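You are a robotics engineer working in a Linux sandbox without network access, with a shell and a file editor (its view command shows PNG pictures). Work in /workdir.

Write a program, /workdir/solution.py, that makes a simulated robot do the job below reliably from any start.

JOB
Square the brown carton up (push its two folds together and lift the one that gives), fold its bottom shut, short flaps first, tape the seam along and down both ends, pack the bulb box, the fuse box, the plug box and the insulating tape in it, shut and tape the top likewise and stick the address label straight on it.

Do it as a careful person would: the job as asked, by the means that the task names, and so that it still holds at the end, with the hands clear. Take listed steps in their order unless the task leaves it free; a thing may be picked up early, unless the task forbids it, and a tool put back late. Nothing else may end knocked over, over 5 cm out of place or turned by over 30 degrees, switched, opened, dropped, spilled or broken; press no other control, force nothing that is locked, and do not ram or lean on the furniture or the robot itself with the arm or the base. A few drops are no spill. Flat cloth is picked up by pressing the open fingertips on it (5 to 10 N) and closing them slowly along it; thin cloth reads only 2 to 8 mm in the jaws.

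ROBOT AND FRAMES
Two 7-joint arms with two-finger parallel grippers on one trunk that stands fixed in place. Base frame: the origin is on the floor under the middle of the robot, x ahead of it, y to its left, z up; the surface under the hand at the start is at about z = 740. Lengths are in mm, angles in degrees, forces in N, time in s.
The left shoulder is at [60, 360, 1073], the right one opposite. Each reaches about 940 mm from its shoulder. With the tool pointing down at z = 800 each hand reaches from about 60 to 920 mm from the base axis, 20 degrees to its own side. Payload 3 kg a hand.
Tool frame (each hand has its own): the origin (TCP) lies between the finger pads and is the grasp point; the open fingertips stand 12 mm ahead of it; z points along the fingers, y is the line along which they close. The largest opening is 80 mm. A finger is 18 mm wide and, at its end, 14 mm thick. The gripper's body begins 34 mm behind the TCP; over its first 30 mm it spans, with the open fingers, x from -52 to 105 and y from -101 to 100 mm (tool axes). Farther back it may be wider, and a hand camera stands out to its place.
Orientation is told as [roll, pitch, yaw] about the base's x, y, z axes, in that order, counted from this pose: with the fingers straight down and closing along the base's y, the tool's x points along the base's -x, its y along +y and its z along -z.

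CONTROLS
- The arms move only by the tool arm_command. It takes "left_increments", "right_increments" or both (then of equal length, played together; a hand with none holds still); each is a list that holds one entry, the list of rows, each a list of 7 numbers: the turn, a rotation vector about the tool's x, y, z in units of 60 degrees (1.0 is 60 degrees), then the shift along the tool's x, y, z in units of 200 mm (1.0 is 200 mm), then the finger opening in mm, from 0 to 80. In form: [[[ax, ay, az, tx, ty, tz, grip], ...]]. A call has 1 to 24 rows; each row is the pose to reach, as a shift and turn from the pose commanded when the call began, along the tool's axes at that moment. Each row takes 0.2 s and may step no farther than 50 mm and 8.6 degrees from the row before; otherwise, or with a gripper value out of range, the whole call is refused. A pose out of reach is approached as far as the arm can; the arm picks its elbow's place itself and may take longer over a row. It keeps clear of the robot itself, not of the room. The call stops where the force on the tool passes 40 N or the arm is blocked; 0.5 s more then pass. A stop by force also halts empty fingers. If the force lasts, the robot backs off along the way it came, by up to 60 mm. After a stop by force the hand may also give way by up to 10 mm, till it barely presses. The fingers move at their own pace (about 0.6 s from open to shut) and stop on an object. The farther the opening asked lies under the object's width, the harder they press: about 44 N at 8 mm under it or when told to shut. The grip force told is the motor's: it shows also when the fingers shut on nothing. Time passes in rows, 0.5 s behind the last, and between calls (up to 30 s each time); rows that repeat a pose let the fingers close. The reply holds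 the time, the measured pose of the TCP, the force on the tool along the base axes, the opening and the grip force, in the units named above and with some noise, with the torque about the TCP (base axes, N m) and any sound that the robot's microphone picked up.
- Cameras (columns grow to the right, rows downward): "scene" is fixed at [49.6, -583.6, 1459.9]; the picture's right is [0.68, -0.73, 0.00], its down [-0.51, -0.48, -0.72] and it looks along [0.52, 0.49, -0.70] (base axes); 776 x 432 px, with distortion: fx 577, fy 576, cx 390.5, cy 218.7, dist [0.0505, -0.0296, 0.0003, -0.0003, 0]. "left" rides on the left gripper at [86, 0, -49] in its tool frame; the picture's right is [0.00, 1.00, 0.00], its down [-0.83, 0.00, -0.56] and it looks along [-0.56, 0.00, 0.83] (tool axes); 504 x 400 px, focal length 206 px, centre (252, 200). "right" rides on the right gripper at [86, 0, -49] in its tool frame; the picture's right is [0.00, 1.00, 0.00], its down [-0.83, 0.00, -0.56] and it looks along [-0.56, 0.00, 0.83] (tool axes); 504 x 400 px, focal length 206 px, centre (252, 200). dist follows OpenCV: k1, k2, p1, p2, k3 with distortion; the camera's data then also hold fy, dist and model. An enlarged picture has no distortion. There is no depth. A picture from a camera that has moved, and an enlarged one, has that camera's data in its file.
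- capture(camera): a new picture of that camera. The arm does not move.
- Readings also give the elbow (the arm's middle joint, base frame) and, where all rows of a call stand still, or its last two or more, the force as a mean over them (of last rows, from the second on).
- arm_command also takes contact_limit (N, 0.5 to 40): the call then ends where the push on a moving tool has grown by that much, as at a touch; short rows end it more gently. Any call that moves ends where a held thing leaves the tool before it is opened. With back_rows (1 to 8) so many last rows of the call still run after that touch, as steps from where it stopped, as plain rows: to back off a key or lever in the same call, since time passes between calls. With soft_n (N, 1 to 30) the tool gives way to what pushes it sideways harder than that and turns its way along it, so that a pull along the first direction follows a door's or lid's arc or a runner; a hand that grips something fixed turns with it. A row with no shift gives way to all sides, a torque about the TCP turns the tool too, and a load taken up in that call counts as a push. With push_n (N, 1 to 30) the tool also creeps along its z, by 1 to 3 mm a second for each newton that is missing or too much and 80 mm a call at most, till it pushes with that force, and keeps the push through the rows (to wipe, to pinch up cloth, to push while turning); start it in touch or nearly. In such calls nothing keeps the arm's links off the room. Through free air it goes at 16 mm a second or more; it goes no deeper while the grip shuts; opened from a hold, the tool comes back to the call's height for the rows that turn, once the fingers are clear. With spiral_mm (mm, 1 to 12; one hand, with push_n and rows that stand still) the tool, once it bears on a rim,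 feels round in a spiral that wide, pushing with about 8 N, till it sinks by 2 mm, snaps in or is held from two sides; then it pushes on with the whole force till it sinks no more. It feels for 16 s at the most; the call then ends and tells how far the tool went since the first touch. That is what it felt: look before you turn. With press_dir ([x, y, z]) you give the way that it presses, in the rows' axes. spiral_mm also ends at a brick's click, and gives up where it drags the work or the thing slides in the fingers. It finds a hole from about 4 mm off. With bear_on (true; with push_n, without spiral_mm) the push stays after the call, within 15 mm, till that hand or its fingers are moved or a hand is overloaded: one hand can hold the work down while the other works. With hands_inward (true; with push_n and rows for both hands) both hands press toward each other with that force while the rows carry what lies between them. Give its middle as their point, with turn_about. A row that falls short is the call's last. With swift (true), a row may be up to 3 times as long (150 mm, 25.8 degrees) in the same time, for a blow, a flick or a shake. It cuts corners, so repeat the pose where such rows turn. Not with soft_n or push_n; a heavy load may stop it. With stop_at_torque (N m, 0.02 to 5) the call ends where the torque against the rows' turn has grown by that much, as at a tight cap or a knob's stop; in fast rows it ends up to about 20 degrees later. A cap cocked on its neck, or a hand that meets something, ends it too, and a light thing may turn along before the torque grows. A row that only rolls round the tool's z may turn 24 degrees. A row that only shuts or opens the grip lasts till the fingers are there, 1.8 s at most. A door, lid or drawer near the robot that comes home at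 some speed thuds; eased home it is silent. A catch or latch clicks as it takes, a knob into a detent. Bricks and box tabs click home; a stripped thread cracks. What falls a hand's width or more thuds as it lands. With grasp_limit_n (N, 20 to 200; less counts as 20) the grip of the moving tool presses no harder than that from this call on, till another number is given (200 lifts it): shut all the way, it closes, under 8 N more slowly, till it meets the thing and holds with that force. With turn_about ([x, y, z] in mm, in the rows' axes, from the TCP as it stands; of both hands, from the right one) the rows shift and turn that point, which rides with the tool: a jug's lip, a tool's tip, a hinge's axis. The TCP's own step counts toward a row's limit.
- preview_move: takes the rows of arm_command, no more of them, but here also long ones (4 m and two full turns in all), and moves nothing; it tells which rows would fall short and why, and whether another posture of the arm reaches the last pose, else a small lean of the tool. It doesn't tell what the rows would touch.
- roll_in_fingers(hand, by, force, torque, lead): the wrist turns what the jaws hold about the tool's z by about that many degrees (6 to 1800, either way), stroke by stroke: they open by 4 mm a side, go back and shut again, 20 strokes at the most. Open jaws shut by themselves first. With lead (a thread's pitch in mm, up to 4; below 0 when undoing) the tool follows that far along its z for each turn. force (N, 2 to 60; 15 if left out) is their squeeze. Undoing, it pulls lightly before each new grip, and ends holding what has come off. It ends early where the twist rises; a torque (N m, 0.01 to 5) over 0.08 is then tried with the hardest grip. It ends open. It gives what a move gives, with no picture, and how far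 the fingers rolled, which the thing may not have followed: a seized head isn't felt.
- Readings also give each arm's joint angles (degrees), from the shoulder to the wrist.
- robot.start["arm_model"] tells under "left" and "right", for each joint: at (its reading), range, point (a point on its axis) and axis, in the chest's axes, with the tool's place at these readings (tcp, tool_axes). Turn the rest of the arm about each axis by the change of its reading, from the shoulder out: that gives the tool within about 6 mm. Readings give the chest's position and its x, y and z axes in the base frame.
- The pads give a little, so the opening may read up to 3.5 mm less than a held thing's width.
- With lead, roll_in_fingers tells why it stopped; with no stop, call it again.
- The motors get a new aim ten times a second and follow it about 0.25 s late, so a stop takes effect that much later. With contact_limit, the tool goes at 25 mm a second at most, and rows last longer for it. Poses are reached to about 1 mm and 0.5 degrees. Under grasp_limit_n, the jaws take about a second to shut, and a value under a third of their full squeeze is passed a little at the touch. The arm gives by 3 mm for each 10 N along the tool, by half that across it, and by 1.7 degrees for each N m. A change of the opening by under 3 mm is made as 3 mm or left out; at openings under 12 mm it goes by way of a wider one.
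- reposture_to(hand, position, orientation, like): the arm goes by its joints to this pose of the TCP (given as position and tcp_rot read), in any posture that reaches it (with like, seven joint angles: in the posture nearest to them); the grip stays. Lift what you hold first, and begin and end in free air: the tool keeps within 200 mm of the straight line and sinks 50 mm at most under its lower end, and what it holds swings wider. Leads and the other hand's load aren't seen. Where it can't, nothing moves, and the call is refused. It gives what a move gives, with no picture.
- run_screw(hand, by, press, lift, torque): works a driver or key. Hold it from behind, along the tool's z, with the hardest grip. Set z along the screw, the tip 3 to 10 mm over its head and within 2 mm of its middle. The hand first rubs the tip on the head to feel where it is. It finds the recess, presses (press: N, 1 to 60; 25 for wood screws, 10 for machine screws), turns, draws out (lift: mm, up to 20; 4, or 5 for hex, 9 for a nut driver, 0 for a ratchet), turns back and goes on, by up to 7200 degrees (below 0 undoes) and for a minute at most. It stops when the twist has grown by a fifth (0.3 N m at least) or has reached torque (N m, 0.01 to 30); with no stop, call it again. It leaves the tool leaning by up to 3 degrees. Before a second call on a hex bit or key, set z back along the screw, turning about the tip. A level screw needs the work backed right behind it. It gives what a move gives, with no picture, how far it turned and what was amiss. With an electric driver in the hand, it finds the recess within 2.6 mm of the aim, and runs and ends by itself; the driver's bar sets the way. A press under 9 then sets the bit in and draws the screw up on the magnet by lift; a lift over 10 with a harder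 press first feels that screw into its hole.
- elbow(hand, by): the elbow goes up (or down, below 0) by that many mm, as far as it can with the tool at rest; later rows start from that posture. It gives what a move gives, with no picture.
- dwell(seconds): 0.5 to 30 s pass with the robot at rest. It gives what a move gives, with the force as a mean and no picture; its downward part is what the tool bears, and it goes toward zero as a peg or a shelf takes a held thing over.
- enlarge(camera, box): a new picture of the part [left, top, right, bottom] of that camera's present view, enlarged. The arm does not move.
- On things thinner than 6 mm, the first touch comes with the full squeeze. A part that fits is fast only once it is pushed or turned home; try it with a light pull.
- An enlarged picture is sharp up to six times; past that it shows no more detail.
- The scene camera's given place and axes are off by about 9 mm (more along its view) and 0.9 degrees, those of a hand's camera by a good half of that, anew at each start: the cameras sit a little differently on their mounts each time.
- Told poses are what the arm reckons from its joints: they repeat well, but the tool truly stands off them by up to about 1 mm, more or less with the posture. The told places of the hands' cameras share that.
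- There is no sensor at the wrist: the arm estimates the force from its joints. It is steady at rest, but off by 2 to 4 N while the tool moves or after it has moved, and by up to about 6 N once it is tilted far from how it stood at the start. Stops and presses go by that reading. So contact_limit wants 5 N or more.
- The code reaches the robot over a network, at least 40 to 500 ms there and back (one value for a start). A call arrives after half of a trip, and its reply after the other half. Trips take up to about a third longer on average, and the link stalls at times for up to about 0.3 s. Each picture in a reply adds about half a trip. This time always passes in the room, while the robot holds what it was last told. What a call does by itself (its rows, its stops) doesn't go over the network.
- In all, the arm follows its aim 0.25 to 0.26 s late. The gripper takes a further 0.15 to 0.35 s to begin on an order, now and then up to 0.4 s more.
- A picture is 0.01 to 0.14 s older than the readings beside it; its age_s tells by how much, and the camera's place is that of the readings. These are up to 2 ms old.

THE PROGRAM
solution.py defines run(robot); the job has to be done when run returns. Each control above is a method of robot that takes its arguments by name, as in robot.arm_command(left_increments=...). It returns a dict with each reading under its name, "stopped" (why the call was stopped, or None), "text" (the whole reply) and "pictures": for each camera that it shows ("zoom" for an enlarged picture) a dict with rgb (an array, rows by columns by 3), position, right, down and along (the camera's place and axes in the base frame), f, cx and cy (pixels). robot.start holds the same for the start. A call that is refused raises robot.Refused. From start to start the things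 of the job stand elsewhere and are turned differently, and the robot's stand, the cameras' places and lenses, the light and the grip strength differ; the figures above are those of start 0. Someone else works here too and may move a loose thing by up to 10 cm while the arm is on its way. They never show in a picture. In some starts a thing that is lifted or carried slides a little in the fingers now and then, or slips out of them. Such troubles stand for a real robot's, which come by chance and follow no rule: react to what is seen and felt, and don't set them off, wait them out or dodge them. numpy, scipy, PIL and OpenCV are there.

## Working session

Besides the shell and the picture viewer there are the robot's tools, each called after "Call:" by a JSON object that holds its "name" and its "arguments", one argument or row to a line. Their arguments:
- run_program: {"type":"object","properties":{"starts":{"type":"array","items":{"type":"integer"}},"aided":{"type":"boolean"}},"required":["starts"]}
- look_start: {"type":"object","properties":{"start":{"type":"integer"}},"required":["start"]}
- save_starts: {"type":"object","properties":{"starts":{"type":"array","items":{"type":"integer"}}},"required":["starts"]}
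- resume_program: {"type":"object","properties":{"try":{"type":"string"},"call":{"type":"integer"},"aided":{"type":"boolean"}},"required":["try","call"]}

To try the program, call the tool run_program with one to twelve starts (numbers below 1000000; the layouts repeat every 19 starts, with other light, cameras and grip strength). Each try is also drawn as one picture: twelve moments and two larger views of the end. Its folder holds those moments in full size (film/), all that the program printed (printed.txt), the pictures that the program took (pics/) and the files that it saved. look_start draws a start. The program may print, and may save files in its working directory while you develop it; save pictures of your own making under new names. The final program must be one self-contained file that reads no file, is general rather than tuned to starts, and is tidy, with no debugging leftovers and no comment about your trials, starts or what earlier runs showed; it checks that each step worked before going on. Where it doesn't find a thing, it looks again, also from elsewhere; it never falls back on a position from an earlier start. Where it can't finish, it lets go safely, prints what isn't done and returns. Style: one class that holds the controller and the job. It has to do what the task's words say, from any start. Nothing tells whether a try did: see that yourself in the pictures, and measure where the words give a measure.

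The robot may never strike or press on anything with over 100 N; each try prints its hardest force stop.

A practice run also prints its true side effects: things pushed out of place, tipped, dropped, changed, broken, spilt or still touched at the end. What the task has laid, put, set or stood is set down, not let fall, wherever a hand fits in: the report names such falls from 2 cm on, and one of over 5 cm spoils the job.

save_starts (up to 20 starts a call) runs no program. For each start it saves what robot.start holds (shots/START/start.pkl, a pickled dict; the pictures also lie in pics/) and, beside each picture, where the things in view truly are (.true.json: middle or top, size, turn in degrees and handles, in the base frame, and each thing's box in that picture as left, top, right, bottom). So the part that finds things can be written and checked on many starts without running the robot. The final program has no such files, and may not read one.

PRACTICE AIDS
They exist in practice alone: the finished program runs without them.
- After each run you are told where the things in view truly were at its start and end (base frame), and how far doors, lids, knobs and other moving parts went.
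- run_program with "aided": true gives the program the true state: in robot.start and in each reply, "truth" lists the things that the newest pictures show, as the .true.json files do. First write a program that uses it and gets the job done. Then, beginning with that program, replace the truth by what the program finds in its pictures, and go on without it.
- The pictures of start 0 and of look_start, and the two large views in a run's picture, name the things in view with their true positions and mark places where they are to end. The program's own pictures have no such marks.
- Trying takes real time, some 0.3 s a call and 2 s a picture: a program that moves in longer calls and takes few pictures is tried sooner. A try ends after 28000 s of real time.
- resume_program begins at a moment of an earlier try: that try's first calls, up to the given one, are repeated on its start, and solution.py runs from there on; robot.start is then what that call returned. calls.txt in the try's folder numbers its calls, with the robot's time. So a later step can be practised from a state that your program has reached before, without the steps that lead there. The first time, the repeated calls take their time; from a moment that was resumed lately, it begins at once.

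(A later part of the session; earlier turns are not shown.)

```bash
cd /workdir; sed -n 736,968p src/d_job.py; sed -n 1070,1140p src/d_job.py
```

```text
        self.strokes_seen = self.strokes
        return done

    def fetch_gun(self):
        """Takes the gun back to its place if it has been left elsewhere."""
        if self.gun_home is not None:
            self.take_gun()
            self.return_gun()
        return self.gun_home is None

    # ------------------------------------------------------------------ packing

    def packing_costs(self, places):
        """How well the goods can be brought to a carton at each of the places."""
        def putting(hand, k):
            axes = yawed(-90 * k) @ FINGERS_DOWN @ about(LEFT, 18)
            return self.rate([{hand: [(vec(0, 10 * k, z), axes, 60) for z in (990, 800)]}], places)[0]

        puts = {hand: np.minimum(putting(hand, -1), putting(hand, 1)) for hand in HANDS}
        costs = 0
        for name in GOODS.keys() - self.packed:
            x, y, _ = self.places[name]
            spots = [(x, y, yaw) for yaw in range(0, 360, 45)]
            picks = {hand: np.sort(self.rate([{hand: [(UP * z, FINGERS_DOWN, 60) for z in (980, 790)]}], spots,
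                                             but=list(self.things))[0])[2] for hand in HANDS}
            costs += np.minimum(np.min([picks[hand] + puts[hand] for hand in HANDS], 0), 30) / 2
            costs += penalty(np.linalg.norm(places[:, :2] - (x, y), axis=1), 260, 120) / 2
        return costs

    def inside_costs(self, points):
        """How tight the open carton is for sets of points that come down into it.  The long flaps give."""
        frame = self.frame_of(False)
        _, aside, above = np.abs((points - vec(*frame[:2], 0)) @ yawed(frame[2])).T
        beyond, above = aside - HALF_WIDTH, above - self.top()
        least, most = (np.maximum(-beyond, above * sin(angle) - beyond * cos(angle)).min(0) for angle in (50, 78))
        return penalty(most, 10, 2) + 0.25 * np.maximum(3 - least, 0)

    @staticmethod
    def holding(size, point, yaw, holds, opening):
        """Poses of the hand on a thing that stands on a point.  A hold is a pitch, and a spot on the thing."""
        return [(point + max(size[2] + rise, 18) * UP - offset * heading(yaw),
                 yawed(yaw) @ FINGERS_DOWN @ about(LEFT, pitch), opening) for pitch, offset, rise in holds]

    @staticmethod
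    def hull_of(poses):
        points = hand_points(poses[0][2])
        return np.array([position + points @ axes.T for position, axes, _ in poses])

    def tightness(self, poses, solids):
        """How near the hand comes to the solids and to the desk, on its way down to each of the poses."""
        points = self.hull_of(poses) + UP * np.arange(0, 71, 14)[:, None, None, None]
        near = [part for part in solids if gaps(poses[0][0], [part]) < 330]
        return penalty(np.minimum(gaps(points, near), points[..., 2] - TABLE + 6).min((0, 2)), 9, 2)

    def grasps(self, name, source, solids, longest=100):
        """For each way round that the jaws can take one of the goods: its turn, holds, poses and their costs."""
        size, round_ = self.lies[name], name == 'insulating tape'
        for turn in range(0, 360, 30 if round_ else 90):
            length, width = size[:2] if turn % 180 == 0 else size[1::-1]
            if width <= 70 and length <= longest:
                reach = 0 if round_ else length / 2 - 12
                holds = np.array(list(itertools.product(
                    range(-10, 31, 5), np.unique(np.linspace(-reach, reach, 7)), (-4, 1))))
                poses = self.holding(size, vec(*source[:2], TABLE), source[2] + turn, holds, min(80, width + 20))
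                costs = self.tightness(poses, solids) + np.abs(holds + (0, 0, 4)) @ (0.02, 0.05, 0.6) + 0.04 * width
                for missed in self.missed:
                    costs += [25 * np.exp(-angle_between(axes, missed) / 25) for _, axes, _ in poses]
                if costs.min() < NO_GO:
                    yield turn, holds, poses, costs

    def crowding(self, place):
        """How much an open carton at the place hinders the taking of the goods that are yet to be packed."""
        carton, names = placed(carton_shape('upright', 0, SPREAD), place), [n for n in GOODS if n not in self.packed]
        total = 0
        for number, name in enumerate(names):
            if gaps(vec(*self.places[name][:2], TABLE + 100), carton) < 130:
                solids = self.obstacles('carton', *names[:number + 1]) + carton
                total += min([40] + [costs.min() for *_, costs in self.grasps(name, self.places[name], solids)]) - 2
        return total

    def transfers(self, name, source, spot, yaws, longest=100):
        """Ways to take one of the goods from a place and set it on a spot, with the hand at one of the yaws
        there: (cost, hand, grasp, release, the thing's place after it), the best first."""
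        others = self.obstacles(name, 'carton')
        solids = others + placed(self.shape_of('carton'), self.places['carton'])
        ways = []
        for (turn, holds, grasps, taking), yaw in itertools.product(self.grasps(name, source, solids, longest), yaws):
            releases = self.holding(self.lies[name], spot, yaw, holds, grasps[0][2])
            if spot[2] > TABLE:
                costs = taking + self.inside_costs(self.hull_of(releases)) + self.tightness(releases, others)
            else:
                costs = taking + self.tightness(releases, solids)
            best = costs.argmin()
            for hand in HANDS * bool(costs[best] < NO_GO):
                reaching = sum(self.cost_of([{hand: [self.over(pose), pose]}], self.small_things())
                               for pose in (grasps[best], releases[best]))
                ways.append((costs[best] + reaching, hand, grasps[best], releases[best], vec(*spot[:2], yaw - turn)))
        return sorted((way for way in ways if way[0] < NO_GO), key=lambda way: way[0])

    @staticmethod
    def small_things():
        return (*GOODS, 'carton', 'label')

    @staticmethod
    def over(pose):
        return shifted(pose, UP * (975 - pose[0][2]))

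    def packings(self, name, source):
        aside, under, longest = SLOTS[name]
        frame = self.frame_of(False)
        spot = frame * (1, 1, 0) + aside * self.packing_side * heading(frame[2] + 90)
        spot[2] = TABLE + CARD + (self.lies[under][2] if under else 0)
        return self.transfers(name, source, spot, [frame[2] - 90, frame[2] + 90], longest)

    def next_transfer(self, name):
        """The way into the carton, or to a free spot from where there is one.  Also gives which of the two."""
        source = self.places[name]
        direct = self.packings(name, source)
        if direct and direct[0][0] < 28:
            return direct[0], True
        frame = self.frame_of(False)
        spots = np.array([(x, y, TABLE) for x in np.arange(self.desk + 55, 700, 25) for y in np.arange(-200, 300, 25)])
        costs = (penalty(gaps(spots + 10 * UP, self.obstacles(name)), 110, 50)
                 + 0.01 * np.linalg.norm(spots[:, :2] - (450, frame[1] + 200), axis=1))
        best = (direct[0][0], direct[0], True) if direct else (2 * NO_GO, None, False)
        for _ in range(5):
            spot = spots[costs.argmin()]
            costs[np.linalg.norm(spots - spot, axis=1) < 60] += NO_GO
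            for way in self.transfers(name, source, spot, [-90, -45, 0, 45, 90])[:6]:
                onward = self.packings(name, way[4])
                if onward and way[0] + onward[0][0] + 8 < best[0]:
                    best = (way[0] + onward[0][0] + 8, way, False)
            if best[0] < 30:
                break
        return best[1:]

    def take(self, name, hand, grasp):
        """Looks at one of the goods from close by and lifts it.  False if it has to be tried anew."""
        self.stage([{hand: [self.over(grasp), grasp]}], self.small_things())
        self.play([{hand: [shifted(grasp, 110 * UP)]}])
        before = self.places[name]
        if not self.find_near(hand, name, 6):
            if np.linalg.norm(self.places[name] - before) < 6:
                self.missed.append(grasp[1])
            return False
        turn = yawed(self.places[name][2] - before[2])
        grasp = self.places[name] * (1, 1, 0) + turn @ (grasp[0] - before * (1, 1, 0)), turn @ grasp[1], grasp[2]
        self.play([{hand: [shifted(grasp, 35 * UP)]}])
        if self.lower(hand, grasp, 9):
            self.grip(hand, 0, grasp_limit_n=20)
            if min(abs(self.opening(hand) - side) for side in self.lies[name][:2]) < 5:
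                self.pick_up(hand, name, functools.partial(self.set_down, name, hand, grasp, grasp, self.places[name]))
                self.loads[hand] = np.array([(0, 0, 10, 55)])
                self.play([{hand: [shifted(self.over(grasp), 0, 0)]}])
                return True
        self.missed.append(grasp[1])
        self.retrace()
        self.find_again(name)
        return False

    def slide_in_jaws(self, name, hand, place, height):
        """How far along the jaws one of the goods, held so high over a place, is seen to be off that place."""
        centre, axes, half, colour, sides = placed(self.shape_of(name), place)[0]
        corners = centre + height * UP + [(*xy, z) for xy in prism(sides)[0] for z in (-1, 1)] * half @ axes.T
        view = self.look(hand)
        votes = np.nan_to_num(self.likeness(view, colour) - 0.2)

        def covered(slide):
            return votes[self.silhouette(view, corners + slide)].sum() - 8 * np.linalg.norm(slide)

        return max(np.outer(range(-66, 67, 3), np.cross(self.pose(hand)[1][:, 1], UP)), key=covered)

    def allow_for_slide(self, name, hand, release, place, height):
        """The hand's pose for letting one of the goods go, and the place where it then stands.  If it has slid so
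        far that the hand would not fit into the carton, it has to be taken anew."""
        slide, inside = self.slide_in_jaws(name, hand, place, height + 150), height > CARD / 2
        if np.linalg.norm(slide) < 7:
            return release, place
        fitted = [shifted(release, -slide)]
        if (self.inside_costs(self.hull_of(fitted)) if inside else self.tightness(fitted, self.obstacles())) < 25:
            self.play([{hand: [shifted(fitted[0], 150 * UP, 0)]}])
            return fitted[0], place
        if inside and self.retakes < 3:
            self.retakes += 1
            raise RuntimeError('the ' + name + ' has slid in the jaws')
        self.jumbled |= inside
        return release, place + slide

    def set_down(self, name, hand, grasp, release, place):
        """Lowers one of the goods till it bears on something.  In a jumbled carton it may bear on anything, so long
        as the flaps can shut."""
        self.stage([{hand: [shifted(self.over(release), 0, 0), shifted(release, 0, 0)]}], self.small_things())
        self.play([{hand: [shifted(release, 150 * UP, 0)]}])
        height = release[0][2] - grasp[0][2]
        release, place = self.allow_for_slide(name, hand, release, place, height)
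        inside, below, above = height > CARD / 2, 0, 15
        if inside and self.jumbled:
            below, above = height, self.top() - TABLE - 10 - height - self.lies[name][2]
        self.lower(hand, shifted(release, (1 - below) * UP, 0), 14, 4 if below else 8)
        if not self.holds(hand):
            raise RuntimeError('the ' + name + ' has slipped out')
        if self.aim[hand][0][2] > release[0][2] + above:
            if inside and self.jumbled:
                self.packing_side *= -1
            self.jumbled |= inside
            self.play([{hand: [shifted(self.over(release), 0, 0)], 'step': 20}])
            raise RuntimeError('the ' + name + ' does not go down')
        opening = min(self.opening(hand) + 16, 80)
        self.grip(hand, opening, grasp_limit_n=200)
        self.put_down(hand, name, place)
        self.play([{hand: [shifted(self.over(release), 0, opening)], 'step': 20}])

    def pack(self, name):
        for _ in range(4):
            if name in self.packed:
                break
            way, inside = self.next_transfer(name)
            if way is None:
                self.carry_for([self.raising(), self.packing_costs], False, 110, self.crowding)
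                continue
            _, hand, grasp, release, place = way
            if not self.take(name, hand, grasp):
                continue
            self.set_down(name, hand, grasp, release, place)
            if inside:
                del self.things[name]
                if not self.find_inside([self.look(hand)], name):
                    self.find_again(name)
        return name in self.packed

    # ------------------------------------------------------------------ the label

    @staticmethod
        self.see_carton()

    # ------------------------------------------------------------------ the job

    def pick_up(self, hand, name, put_back):
        self.held, self.missed = (hand, name, put_back), []
        del self.things[name]

    def put_down(self, hand, name, place):
        self.empty(hand)
        self.note(name, place)

    def empty(self, hand):
        self.held, self.loads[hand], self.seat, self.trail = None, NO_LOAD, GUN_SEAT, []

    def holds(self, hand):
        return self.opening(hand) > 10 and self.now[hand + '_grip_force'] > 5

    def let_go(self):
        """Takes the hands off the work, puts back what they hold, and finds what they have dropped."""
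        self.now = self.robot.dwell(seconds=1)
        self.rise()
        if self.held:
            hand, name, put_back = self.held
            if name == 'label' or self.holds(hand):
                put_back()
            else:
                self.grip(hand, 80, grasp_limit_n=200)
                self.empty(hand)
                self.places[name] = vec(*self.aim[hand][0][:2], 0)
                self.find_again(name)
        if self.desk:
            self.see_carton()

    def attempt(self, step):
        """Runs a step, if the hands are empty, and tells whether it has worked."""
        for action in [step] * (not self.held) + [self.let_go] * 2:
            try:
                return bool(action())
            except (RuntimeError, ValueError, LookupError, self.robot.Refused) as trouble:
                print(f'Trouble: {trouble}')
        return False

    def steps(self):
        def shutting(end):
            return [(f'folding the short {end} flaps', self.fold_short),
                    (f'folding the long {end} flaps', self.fold_long), (f'taping the {end}', self.tape)]

        return [('finding the things', self.survey), ('squaring the carton', self.square_up),
                ('standing it up', self.stand_up), *shutting('bottom'), ('putting the tape gun back', self.fetch_gun),
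                ('tipping it on end', self.tip_on_end), ('tipping it upright', self.tip_upright),
                ('spreading the flaps', self.spread_flaps),
                *[(f'packing the {name}', functools.partial(self.pack, name)) for name in GOODS],
                ('raising the flaps', self.raise_flaps), *shutting('top'), ('sticking the label on', self.label),
                ('putting the tape gun back', self.fetch_gun), ('clearing the hands', self.clear)]

    def clear(self):
        self.stage([])
        return True

    def run(self):
        steps = self.steps()
        for number, (_, step) in enumerate(steps):
            if not any(self.attempt(step) for _ in range(4)):
                print('Not done: ' + ', '.join(name for name, _ in steps[number:-1]) + '.')
                self.attempt(self.clear)
                return


def run(robot):
    Packer(robot).run()
```

```bash
cd /workdir; cat src/b_motion.py
```

```text
    def __init__(self, robot):
        self.robot = robot
        self.now = robot.start
        self.rng = np.random.default_rng(1)
        self.chains = {hand: self.chain_of(robot.start, hand) for hand in HANDS}
        self.aim = {hand: (*self.pose(hand), min(self.opening(hand), 80)) for hand in HANDS}
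        self.trail = []
        self.loads = {hand: NO_LOAD for hand in HANDS}
        self.held = None
        self.mounts = {hand: np.zeros(6) for hand in HANDS}
        self.lens = {hand: {key: robot.start['pictures'][hand][key] for key in ('f', 'cx', 'cy')} for hand in HANDS}
        self.things = {}
        self.places = {}
        self.lies = {name: ways_to_lie(name)[0] for name in (*GOODS, 'tape gun')}
        self.desk = None
        self.stance, self.skew, self.flaps = 'lying', 88.0, np.zeros(4)
        self.seat, self.gun_home = GUN_SEAT, None
        self.strokes = self.strokes_seen = self.rips = 0
        self.packed, self.jumbled, self.packing_side, self.retakes = set(), False, 1, 0
        self.missed, self.label_taken = [], False

    # ------------------------------------------------------------------ moving

    def pose(self, hand):
        turn = Rotation.from_euler('xyz', self.now[hand + '_tcp_rot'], degrees=True)
        return vec(*self.now[hand + '_position']), turn.as_matrix() @ FINGERS_DOWN

    def angles(self, hand):
        return vec(*self.now[hand + '_joint angles'])

    def opening(self, hand):
        return self.now[hand + '_gripper_width']

    def move(self, step=30, turn=7, hold=0, wait=0, options=None, **paths):
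        """Runs one leg: the hands through their poses, then rows at rest.  False if it was cut short."""
        paths = rows_between(self.aim, paths, step, turn)
        rows = [dict(self.aim, **dict(zip(paths, poses))) for poses in zip(*paths.values())]
        rows += rows[-1:] * hold
        for first in range(0, len(rows), 24):
            batch = rows[first:first + 24]
            increments = {hand + '_increments': [[increment(self.aim[hand], row[hand]) for row in batch]]
                          for hand in paths}
            self.now = self.robot.arm_command(**increments, **(options or {}))
            self.rips += len(re.findall(r'\brip\b', self.now['text']))
            if self.now['stopped'] or 'out of reach' in self.now['text']:
                last = np.argmin([sum(np.linalg.norm(row[hand][0] - self.pose(hand)[0]) for hand in paths)
                                  for row in batch])
                self.trail += [self.aim] + batch[:last]
                self.aim = dict(self.aim, **{hand: (*self.pose(hand), batch[last][hand][2]) for hand in paths})
                return False
            self.trail += [self.aim] + batch[:-1]
            self.aim = batch[-1]
        if wait:
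            self.now = self.robot.dwell(seconds=wait)
        return True

    def play(self, legs):
        """Runs the legs.  If the last of several is out of reach, each hand goes as far as it can."""
        for leg in legs:
            if self.move(**leg):
                continue
            if self.now['stopped'] or leg is legs[0] or leg is not legs[-1]:
                raise RuntimeError(self.now['stopped'] or 'a pose is out of reach')
            for hand in leg.keys() & HANDS:
                if not self.move(**{hand: leg[hand]}):
                    self.move(**{hand: [shifted(self.aim[hand], 80 * UP)]})

    def grip(self, hand, opening, **options):
        self.play([{hand: [shifted(self.aim[hand], 0, opening)], 'hold': 4, 'options': options}])

    def lower(self, hand, pose, limit, step=8):
        """Moves to a pose unless something is in the way.  The joints' friction can feign a touch, so one counts
        only if it is felt again at the same spot."""
        for again in range(5):
            before = self.aim[hand][0]
            if self.move(step=step, hold=2, options={'contact_limit': limit + 3 * bool(again)}, **{hand: [pose]}):
                return True
            if again and np.linalg.norm(self.aim[hand][0] - before) < 4:
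                break
            step = 3
        return False

    def feel(self, hand, poses, felt):
        """Steps through the poses till felt(change of the force, change of the opening).  Gives that pose's number."""
        force, opening = vec(*self.now[hand + '_force']), self.opening(hand)
        for number, pose in enumerate(poses):
            self.play([{hand: [pose], 'step': 3, 'hold': 2}])
            if felt(self.now[hand + '_force'] - force, self.opening(hand) - opening):
                return number
        raise RuntimeError('the hand feels nothing where it should')

    def retrace(self):
        """Takes the hands back along the way they came since they were staged."""
        for _, rows in itertools.groupby(self.trail[::-1], lambda row: [row[hand][2] for hand in HANDS]):
            rows = list(rows)
            self.move(hold=3, **{hand: [shifted(self.aim[hand], 0, rows[0][hand][2])] for hand in HANDS})
            if not self.move(**{hand: [row[hand] for row in rows] for hand in HANDS}):
                self.rise()
                break
        self.trail = []

    def rise(self):
        """Takes the hands a little off the carton and straight up."""
        for hand in HANDS[::-1]:
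            pose = self.aim[hand]
            if (pose[0][2] + hand_spheres(80)[:, :3] @ pose[1][2]).min() < 1040:
                away = 15 * unit((pose[0] - self.places['carton']) * (1, 1, 0))
                self.move(step=10, **{hand: [shifted(pose, away), shifted(pose, away + 150 * UP)]})
        self.trail = []

    def reposture(self, hand, angles, pose=None):
        position, axes = pose[:2] if pose else (part[0] for part in self.forward(hand, angles[None])[:2])
        turn = roll_pitch_yaw(axes @ FINGERS_DOWN)
        self.now = self.robot.reposture_to(hand=hand, position=position.tolist(), orientation=turn.tolist(),
                                           like=angles.tolist())
        reached = self.pose(hand) if self.now['stopped'] else (position, axes)
        self.aim = dict(self.aim, **{hand: (*reached, self.aim[hand][2])})
        self.trail = []
        if self.now['stopped']:
            raise RuntimeError(self.now['stopped'])

    def stage(self, legs, but=('carton',)):
        """Brings the hands to the first poses of the legs, in postures from which they can run them,
        clear of all things but the named ones.  An idle hand is parked."""
        postures = {}
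        if legs:
            (cost,), (postures,) = self.rate(legs, [ORIGIN], 150, True, but)
            if cost >= NO_GO:
                raise RuntimeError('no posture of the arms fits')
        firsts = {hand: next((leg[hand][0] for leg in legs if hand in leg), PARKED[hand]) for hand in HANDS}
        goals = {hand: postures[hand] if hand in postures else self.parked(hand) for hand in HANDS}
        for attempt in range(4):
            try:
                for hand, route in self.routes(goals, attempt):
                    for angles in route:
                        last = np.allclose(angles, goals[hand])
                        if np.abs(angles - self.angles(hand)).max() > 4 or (last and hand in postures):
                            self.reposture(hand, angles, firsts[hand] if last else None)
                return
            except self.robot.Refused:
                continue
        raise RuntimeError('no free way for the arms')

    def routes(self, goals, caution):
        """Routes for both arms, one after the other; with caution, by way of a parked arm and of detours."""
        start = {hand: self.angles(hand) for hand in HANDS}

        def gap(hand, angles, other):
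            return self.gap_between(self.arm_spheres(hand, angles), self.arm_spheres(HANDS[hand == 'left'], other))

        needed = min(60, gap('left', goals['left'], goals['right']) - 5)
        plans = [[(first, start[first], goals[first], start[second]),
                  (second, start[second], goals[second], goals[first])]
                 for first, second in (HANDS, HANDS[::-1]) if not caution]
        for first, second in (HANDS, HANDS[::-1])[::-1 if caution % 2 else 1]:
            aside = self.parked(first)
            plans.append([(first, start[first], aside, start[second]), (second, start[second], goals[second], aside),
                          (first, aside, goals[first], goals[second])])
        for plan in plans:
            if all(gap(hand, goal, other) > needed for hand, _, goal, other in plan):
                routes = [(move[0], self.route(*move, caution > 1)) for move in plan]
                if all(route for _, route in routes):
                    return routes
        raise RuntimeError('no free way for the arms')

    def perform(self, legs, but=('carton',)):
        self.stage(legs, but)
        self.play(legs)

    # ------------------------------------------------------------------ planning

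    @staticmethod
    def chain_of(start, hand):
        model, chest, origin = start['arm_model'][hand], np.array(start['chest axes']), vec(*start['chest position'])
        axes = np.array([unit(axis @ chest) for axis in np.array(model['axis'])])
        crosses = np.array([np.cross(np.eye(3), axis) for axis in axes])
        return {'at': vec(*model['at']), 'axes': axes, 'points': origin + np.array(model['point']) @ chest,
                'crosses': crosses, 'squares': crosses @ crosses, 'range': np.array(model['range']).T,
                'tcp': origin + vec(*model['tcp']) @ chest, 'tool': (np.array(model['tool_axes']) @ chest).T}

    def forward(self, hand, angles):
        """For many postures: the tool's position and axes, and each joint's axis and a point on it."""
        chain = self.chains[hand]
        change = (angles - chain['at'])[..., None, None]
        turns = np.eye(3) + sin(change) * chain['crosses'] + (1 - cos(change)) * chain['squares']
        turn, shift = np.tile(np.eye(3), (len(angles), 1, 1)), 0
        axes, points = [], []
        for i in range(7):
            axes.append(turn @ chain['axes'][i])
            points.append(turn @ chain['points'][i] + shift)
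            turn = turn @ turns[:, i]
            shift = points[-1] - turn @ chain['points'][i]
        return turn @ chain['tcp'] + shift, turn @ chain['tool'], np.stack(axes, 1), np.stack(points, 1)

    def toward(self, hand, angles, positions, frames):
        """One least-change step of many postures toward their poses, and how far off they were."""
        tcp, tool, axes, points = self.forward(hand, angles)
        turn = frames @ tool.transpose(0, 2, 1)
        swing = (turn[:, [2, 0, 1], [1, 2, 0]] - turn[:, [1, 2, 0], [2, 0, 1]]) / 2
        size = np.linalg.norm(swing, axis=1, keepdims=True) + 1e-9
        swing *= np.arctan2(size, (np.trace(turn, axis1=1, axis2=2)[:, None] - 1) / 2) / size
        error = np.hstack([(positions - tcp) / 300, swing])
        slopes = np.concatenate([np.cross(axes, tcp[:, None] - points) / 300, axes], 2)
        change = (slopes @ np.linalg.solve(slopes.transpose(0, 2, 1) @ slopes + 1e-4 * np.eye(6), error[..., None]))
        change = np.degrees(change[..., 0])
        change /= np.maximum(np.abs(change).max(1, keepdims=True) / 30, 1)
        return angles + change, 300 * np.linalg.norm(error, axis=1)

    def arm_spheres(self, hand, angles):
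        """Centres and radii of spheres that fill the arm from its base out, the hand and its load."""
        tcp, tool, axes, joints = self.forward(hand, angles.reshape(-1, 7))
        shoulder, bend, elbow, wrist = (joints[:, i] for i in (0, 2, 3, 5))
        links = [shoulder - 240 * UP, shoulder - 120 * UP, shoulder - 76 * axes[:, 1], shoulder + 76 * axes[:, 1],
                 (shoulder + bend) / 2, bend, elbow - 50 * axes[:, 3], elbow + 50 * axes[:, 3]]
        links += [wrist + share * (elbow - wrist) for share in (0.65, 0.3, 0)]
        links += [wrist + 0.15 * (elbow - wrist) + 75 * axes[:, 5], wrist + 82 * axes[:, 5]]
        spheres = np.vstack([hand_spheres(60), self.loads[hand]])
        centres = np.concatenate([np.stack(links, 1), tcp[:, None] + spheres[:, :3] @ tool.transpose(0, 2, 1)], 1)
        radii = np.r_[72, 72, 72, 72, 70, 70, 60, 60, 60, 58, 64, 50, 50, spheres[:, 3]]
        return centres.reshape(angles.shape[:-1] + (-1, 3)), radii

    @staticmethod
    def part_of(spheres, part):
        return spheres[0][..., part, :], spheres[1][part]

    def own_gap(self, spheres):
        return np.minimum(self.gap_between(self.part_of(spheres, UPPER_ARM), self.part_of(spheres, WRIST_AND_HAND)),
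                          self.gap_between(self.part_of(spheres, WRIST), TRUNK))

    @staticmethod
    def gap_between(one, other):
        """Least gap between two sets of spheres, each (centres, radii)."""
        squares = ((one[0] ** 2).sum(-1)[..., None] + (other[0] ** 2).sum(-1)[..., None, :]
                   - 2 * one[0] @ np.swapaxes(other[0], -1, -2))
        return (np.sqrt(np.maximum(squares, 0)) - one[1][:, None] - other[1]).min((-1, -2))

    def obstacles(self, *but):
        return [part for name, solids in self.things.items() if name not in but for part in solids]

    def postures_for(self, hand, positions, frames, tries, but):
        """Postures from which the arm follows each of many paths.  Gives for each its path's number,
        its cost, and the joint angles on the way."""
        low, high = self.chains[hand]['range']
        seeds = EASY_POSTURE + POSTURE_SPREAD * np.random.default_rng(2).normal(size=(tries, 7))
        seeds[:2] = self.angles(hand), EASY_POSTURE
        owners = np.repeat(np.arange(positions.shape[1]), tries)
        angles = np.tile(seeds, (positions.shape[1], 1))
        for _ in range(16):
            angles, off = self.toward(hand, np.clip(angles, low + 8, high - 8), positions[0, owners], frames[0, owners])
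        found = np.flatnonzero(off < 2)
        found = found[np.unique(np.column_stack([owners, angles // 12])[found], axis=0, return_index=True)[1]]
        owners, way, worst = owners[found], [angles[found]], np.zeros(len(found))
        for position, frame in zip(positions[1:], frames[1:]):
            angles, _ = self.toward(hand, way[-1], position[owners], frame[owners])
            angles, off = self.toward(hand, angles, position[owners], frame[owners])
            way.append(angles)
            worst = np.maximum(worst, off)
        way = np.array(way)
        costs = (penalty(np.minimum(way - low - vec(0, 0, 0, 12, 0, 0, 0), high - way).min((0, 2)), 18, 2)
                 + penalty(np.abs(np.diff(way, axis=0, prepend=way[:1])).max((0, 2)), 20, 40) + NO_GO * (worst > 20)
                 + 0.3 * (((way - EASY_POSTURE) / POSTURE_SPREAD) ** 2).mean(0).sum(1))
        fit = costs < NO_GO
        owners, costs, way = owners[fit], costs[fit], way[:, fit]
        if len(owners):
            spheres = self.arm_spheres(hand, way[::2])
            centres, radii = self.part_of(spheres, FOREARM)
            room = np.minimum(gaps(centres, self.obstacles(*but)), centres[..., 2] - TABLE) - radii
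            costs += penalty(room.min((0, 2)), 45, 5) + penalty(self.own_gap(spheres).min(0), 55, 12)
        return owners, costs, way

    def rate(self, legs, places, tries=16, from_here=False, but=('carton',)):
        """What it costs to run the legs at each of the places, and the best postures to begin from."""
        if len(places) > 40:
            parts = [self.rate(legs, places[i:i + 40], tries, from_here, but) for i in range(0, len(places), 40)]
            return np.concatenate([costs for costs, _ in parts]), [start for _, starts in parts for start in starts]
        rows = {hand: [next(leg[hand][0] for leg in legs if hand in leg)]
                for hand in HANDS if any(hand in leg for leg in legs)}
        for leg in legs:
            start = {hand: path[-1] for hand, path in rows.items()}
            steps = rows_between(start, {hand: leg.get(hand, [start[hand]]) for hand in rows}, 15, 4)
            count = len(next(iter(steps.values())))
            for i in range(count):
                apart = max(max(np.linalg.norm(steps[hand][i][0] - path[-1][0]) / 45,
                                angle_between(steps[hand][i][1], path[-1][1]) / 10) for hand, path in rows.items())
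                if apart > (1 if i < count - 1 else 0.2):
                    for hand, path in rows.items():
                        path.append(steps[hand][i])
        turns = np.array([yawed(place[2]) for place in places])
        costs, paths = np.zeros(len(places)), {}
        for hand, path in rows.items():
            positions = np.array([turns @ pose[0] for pose in path]) + np.asarray(places) * (1, 1, 0)
            paths[hand] = positions, np.array([turns @ pose[1] for pose in path])
            room = np.inf
            for position, frame, pose in zip(*paths[hand], path):
                spheres = np.vstack([hand_spheres(pose[2]), self.loads[hand]])
                centres = position[:, None] + spheres[:, :3] @ frame.transpose(0, 2, 1)
                room = np.minimum(room, (gaps(centres, self.obstacles(*but)) - spheres[:, 3]).min(1))
            costs += penalty(room, 25, 1)
        if len(rows) == 2:
            spheres = hand_spheres(80)
            left, right = (np.array([p + spheres[:, :3] @ a.T for p, a, _ in rows[hand]]) for hand in HANDS)
            costs += penalty(self.gap_between((left, spheres[:, 3]), (right, spheres[:, 3])).min(), 20, 0)
        clear = np.flatnonzero(costs < NO_GO)
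        best = [None] * len(places)
        if not len(clear):
            return costs, best
        choices = {hand: self.postures_for(hand, positions[:, clear], frames[:, clear], tries, but)
                   for hand, (positions, frames) in paths.items()}
        for number, index in enumerate(clear):
            options = {}
            for hand, (owners, cost, way) in choices.items():
                mine = np.flatnonzero(owners == number)
                cost = cost[mine] + from_here * 0.01 * np.abs(way[0, mine] - self.angles(hand)).max(1)
                order = cost.argsort()[:12 if from_here else 4]
                options[hand] = cost[order], way[:, mine[order]]
            if min(len(cost) for cost, _ in options.values()) == 0:
                costs[index] += 3 * NO_GO
                continue
            total = next(iter(options.values()))[0]
            if len(options) == 2:
                left = self.arm_spheres('left', options['left'][1][::2, :, None])
                right = self.arm_spheres('right', options['right'][1][::2, None])
                gap = np.minimum(self.gap_between(self.part_of(left, ARM), right),
                                 self.gap_between(left, self.part_of(right, ARM))).min(0)
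                total = options['left'][0][:, None] + options['right'][0] + penalty(gap, 90, 35)
            picks = np.unravel_index(total.argmin(), total.shape)
            costs[index] += total.min()
            best[index] = {hand: options[hand][1][0, pick] for hand, pick in zip(options, picks)}
        return costs, best

    def parked(self, hand):
        angles = EASY_POSTURE[None]
        for _ in range(12):
            angles, _ = self.toward(hand, angles, PARKED[hand][0][None], PARKED[hand][1][None])
        return angles[0]

    def route(self, hand, start, goal, other, detour):
        """Postures, a short way apart, that lead to the goal clear of everything; None if there are none."""
        other = self.arm_spheres(HANDS[hand == 'left'], other)
        low, high = self.chains[hand]['range']

        def room(angles):
            spheres = self.arm_spheres(hand, angles)
            centres, radii = self.part_of(spheres, np.s_[FOREARM.start:])
            free = np.minimum(gaps(centres, self.obstacles()), centres[..., 2] - TABLE - 20) - radii
            return np.stack([free.min(-1), self.own_gap(spheres) - 15, self.gap_between(spheres, other) - 25], -1)

        needed = np.minimum(room(np.array([start, goal])).min(0) - 3, 35)
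        vias = ((start + goal) / 2)[None]
        for spread in (0, 15, 30, 45)[detour:]:
            if spread:
                middles = np.where(self.rng.random((120, 1)) < 0.7, (start + goal) / 2, self.parked(hand))
                vias = np.clip(middles + spread * self.rng.normal(size=(120, 7)), low + 12, high - 12)
            shares = np.linspace(0, 1, 14)[:, None, None]
            ways = np.concatenate([start + shares * (vias - start), vias + shares * (goal - vias)])
            lengths = np.linalg.norm(vias - start, axis=1) + np.linalg.norm(goal - vias, axis=1)
            lengths[(room(ways) < needed).any((0, 2))] = np.inf
            if np.isfinite(lengths.min()):
                stops = [start, vias[lengths.argmin()], goal] if spread else [start, goal]
                stride = 25 if len(self.loads[hand]) else 45
                return [angles for one, two in zip(stops, stops[1:])
                        for angles in np.linspace(one, two, int(np.abs(two - one).max() / stride) + 2)[1:]]
        return None
```

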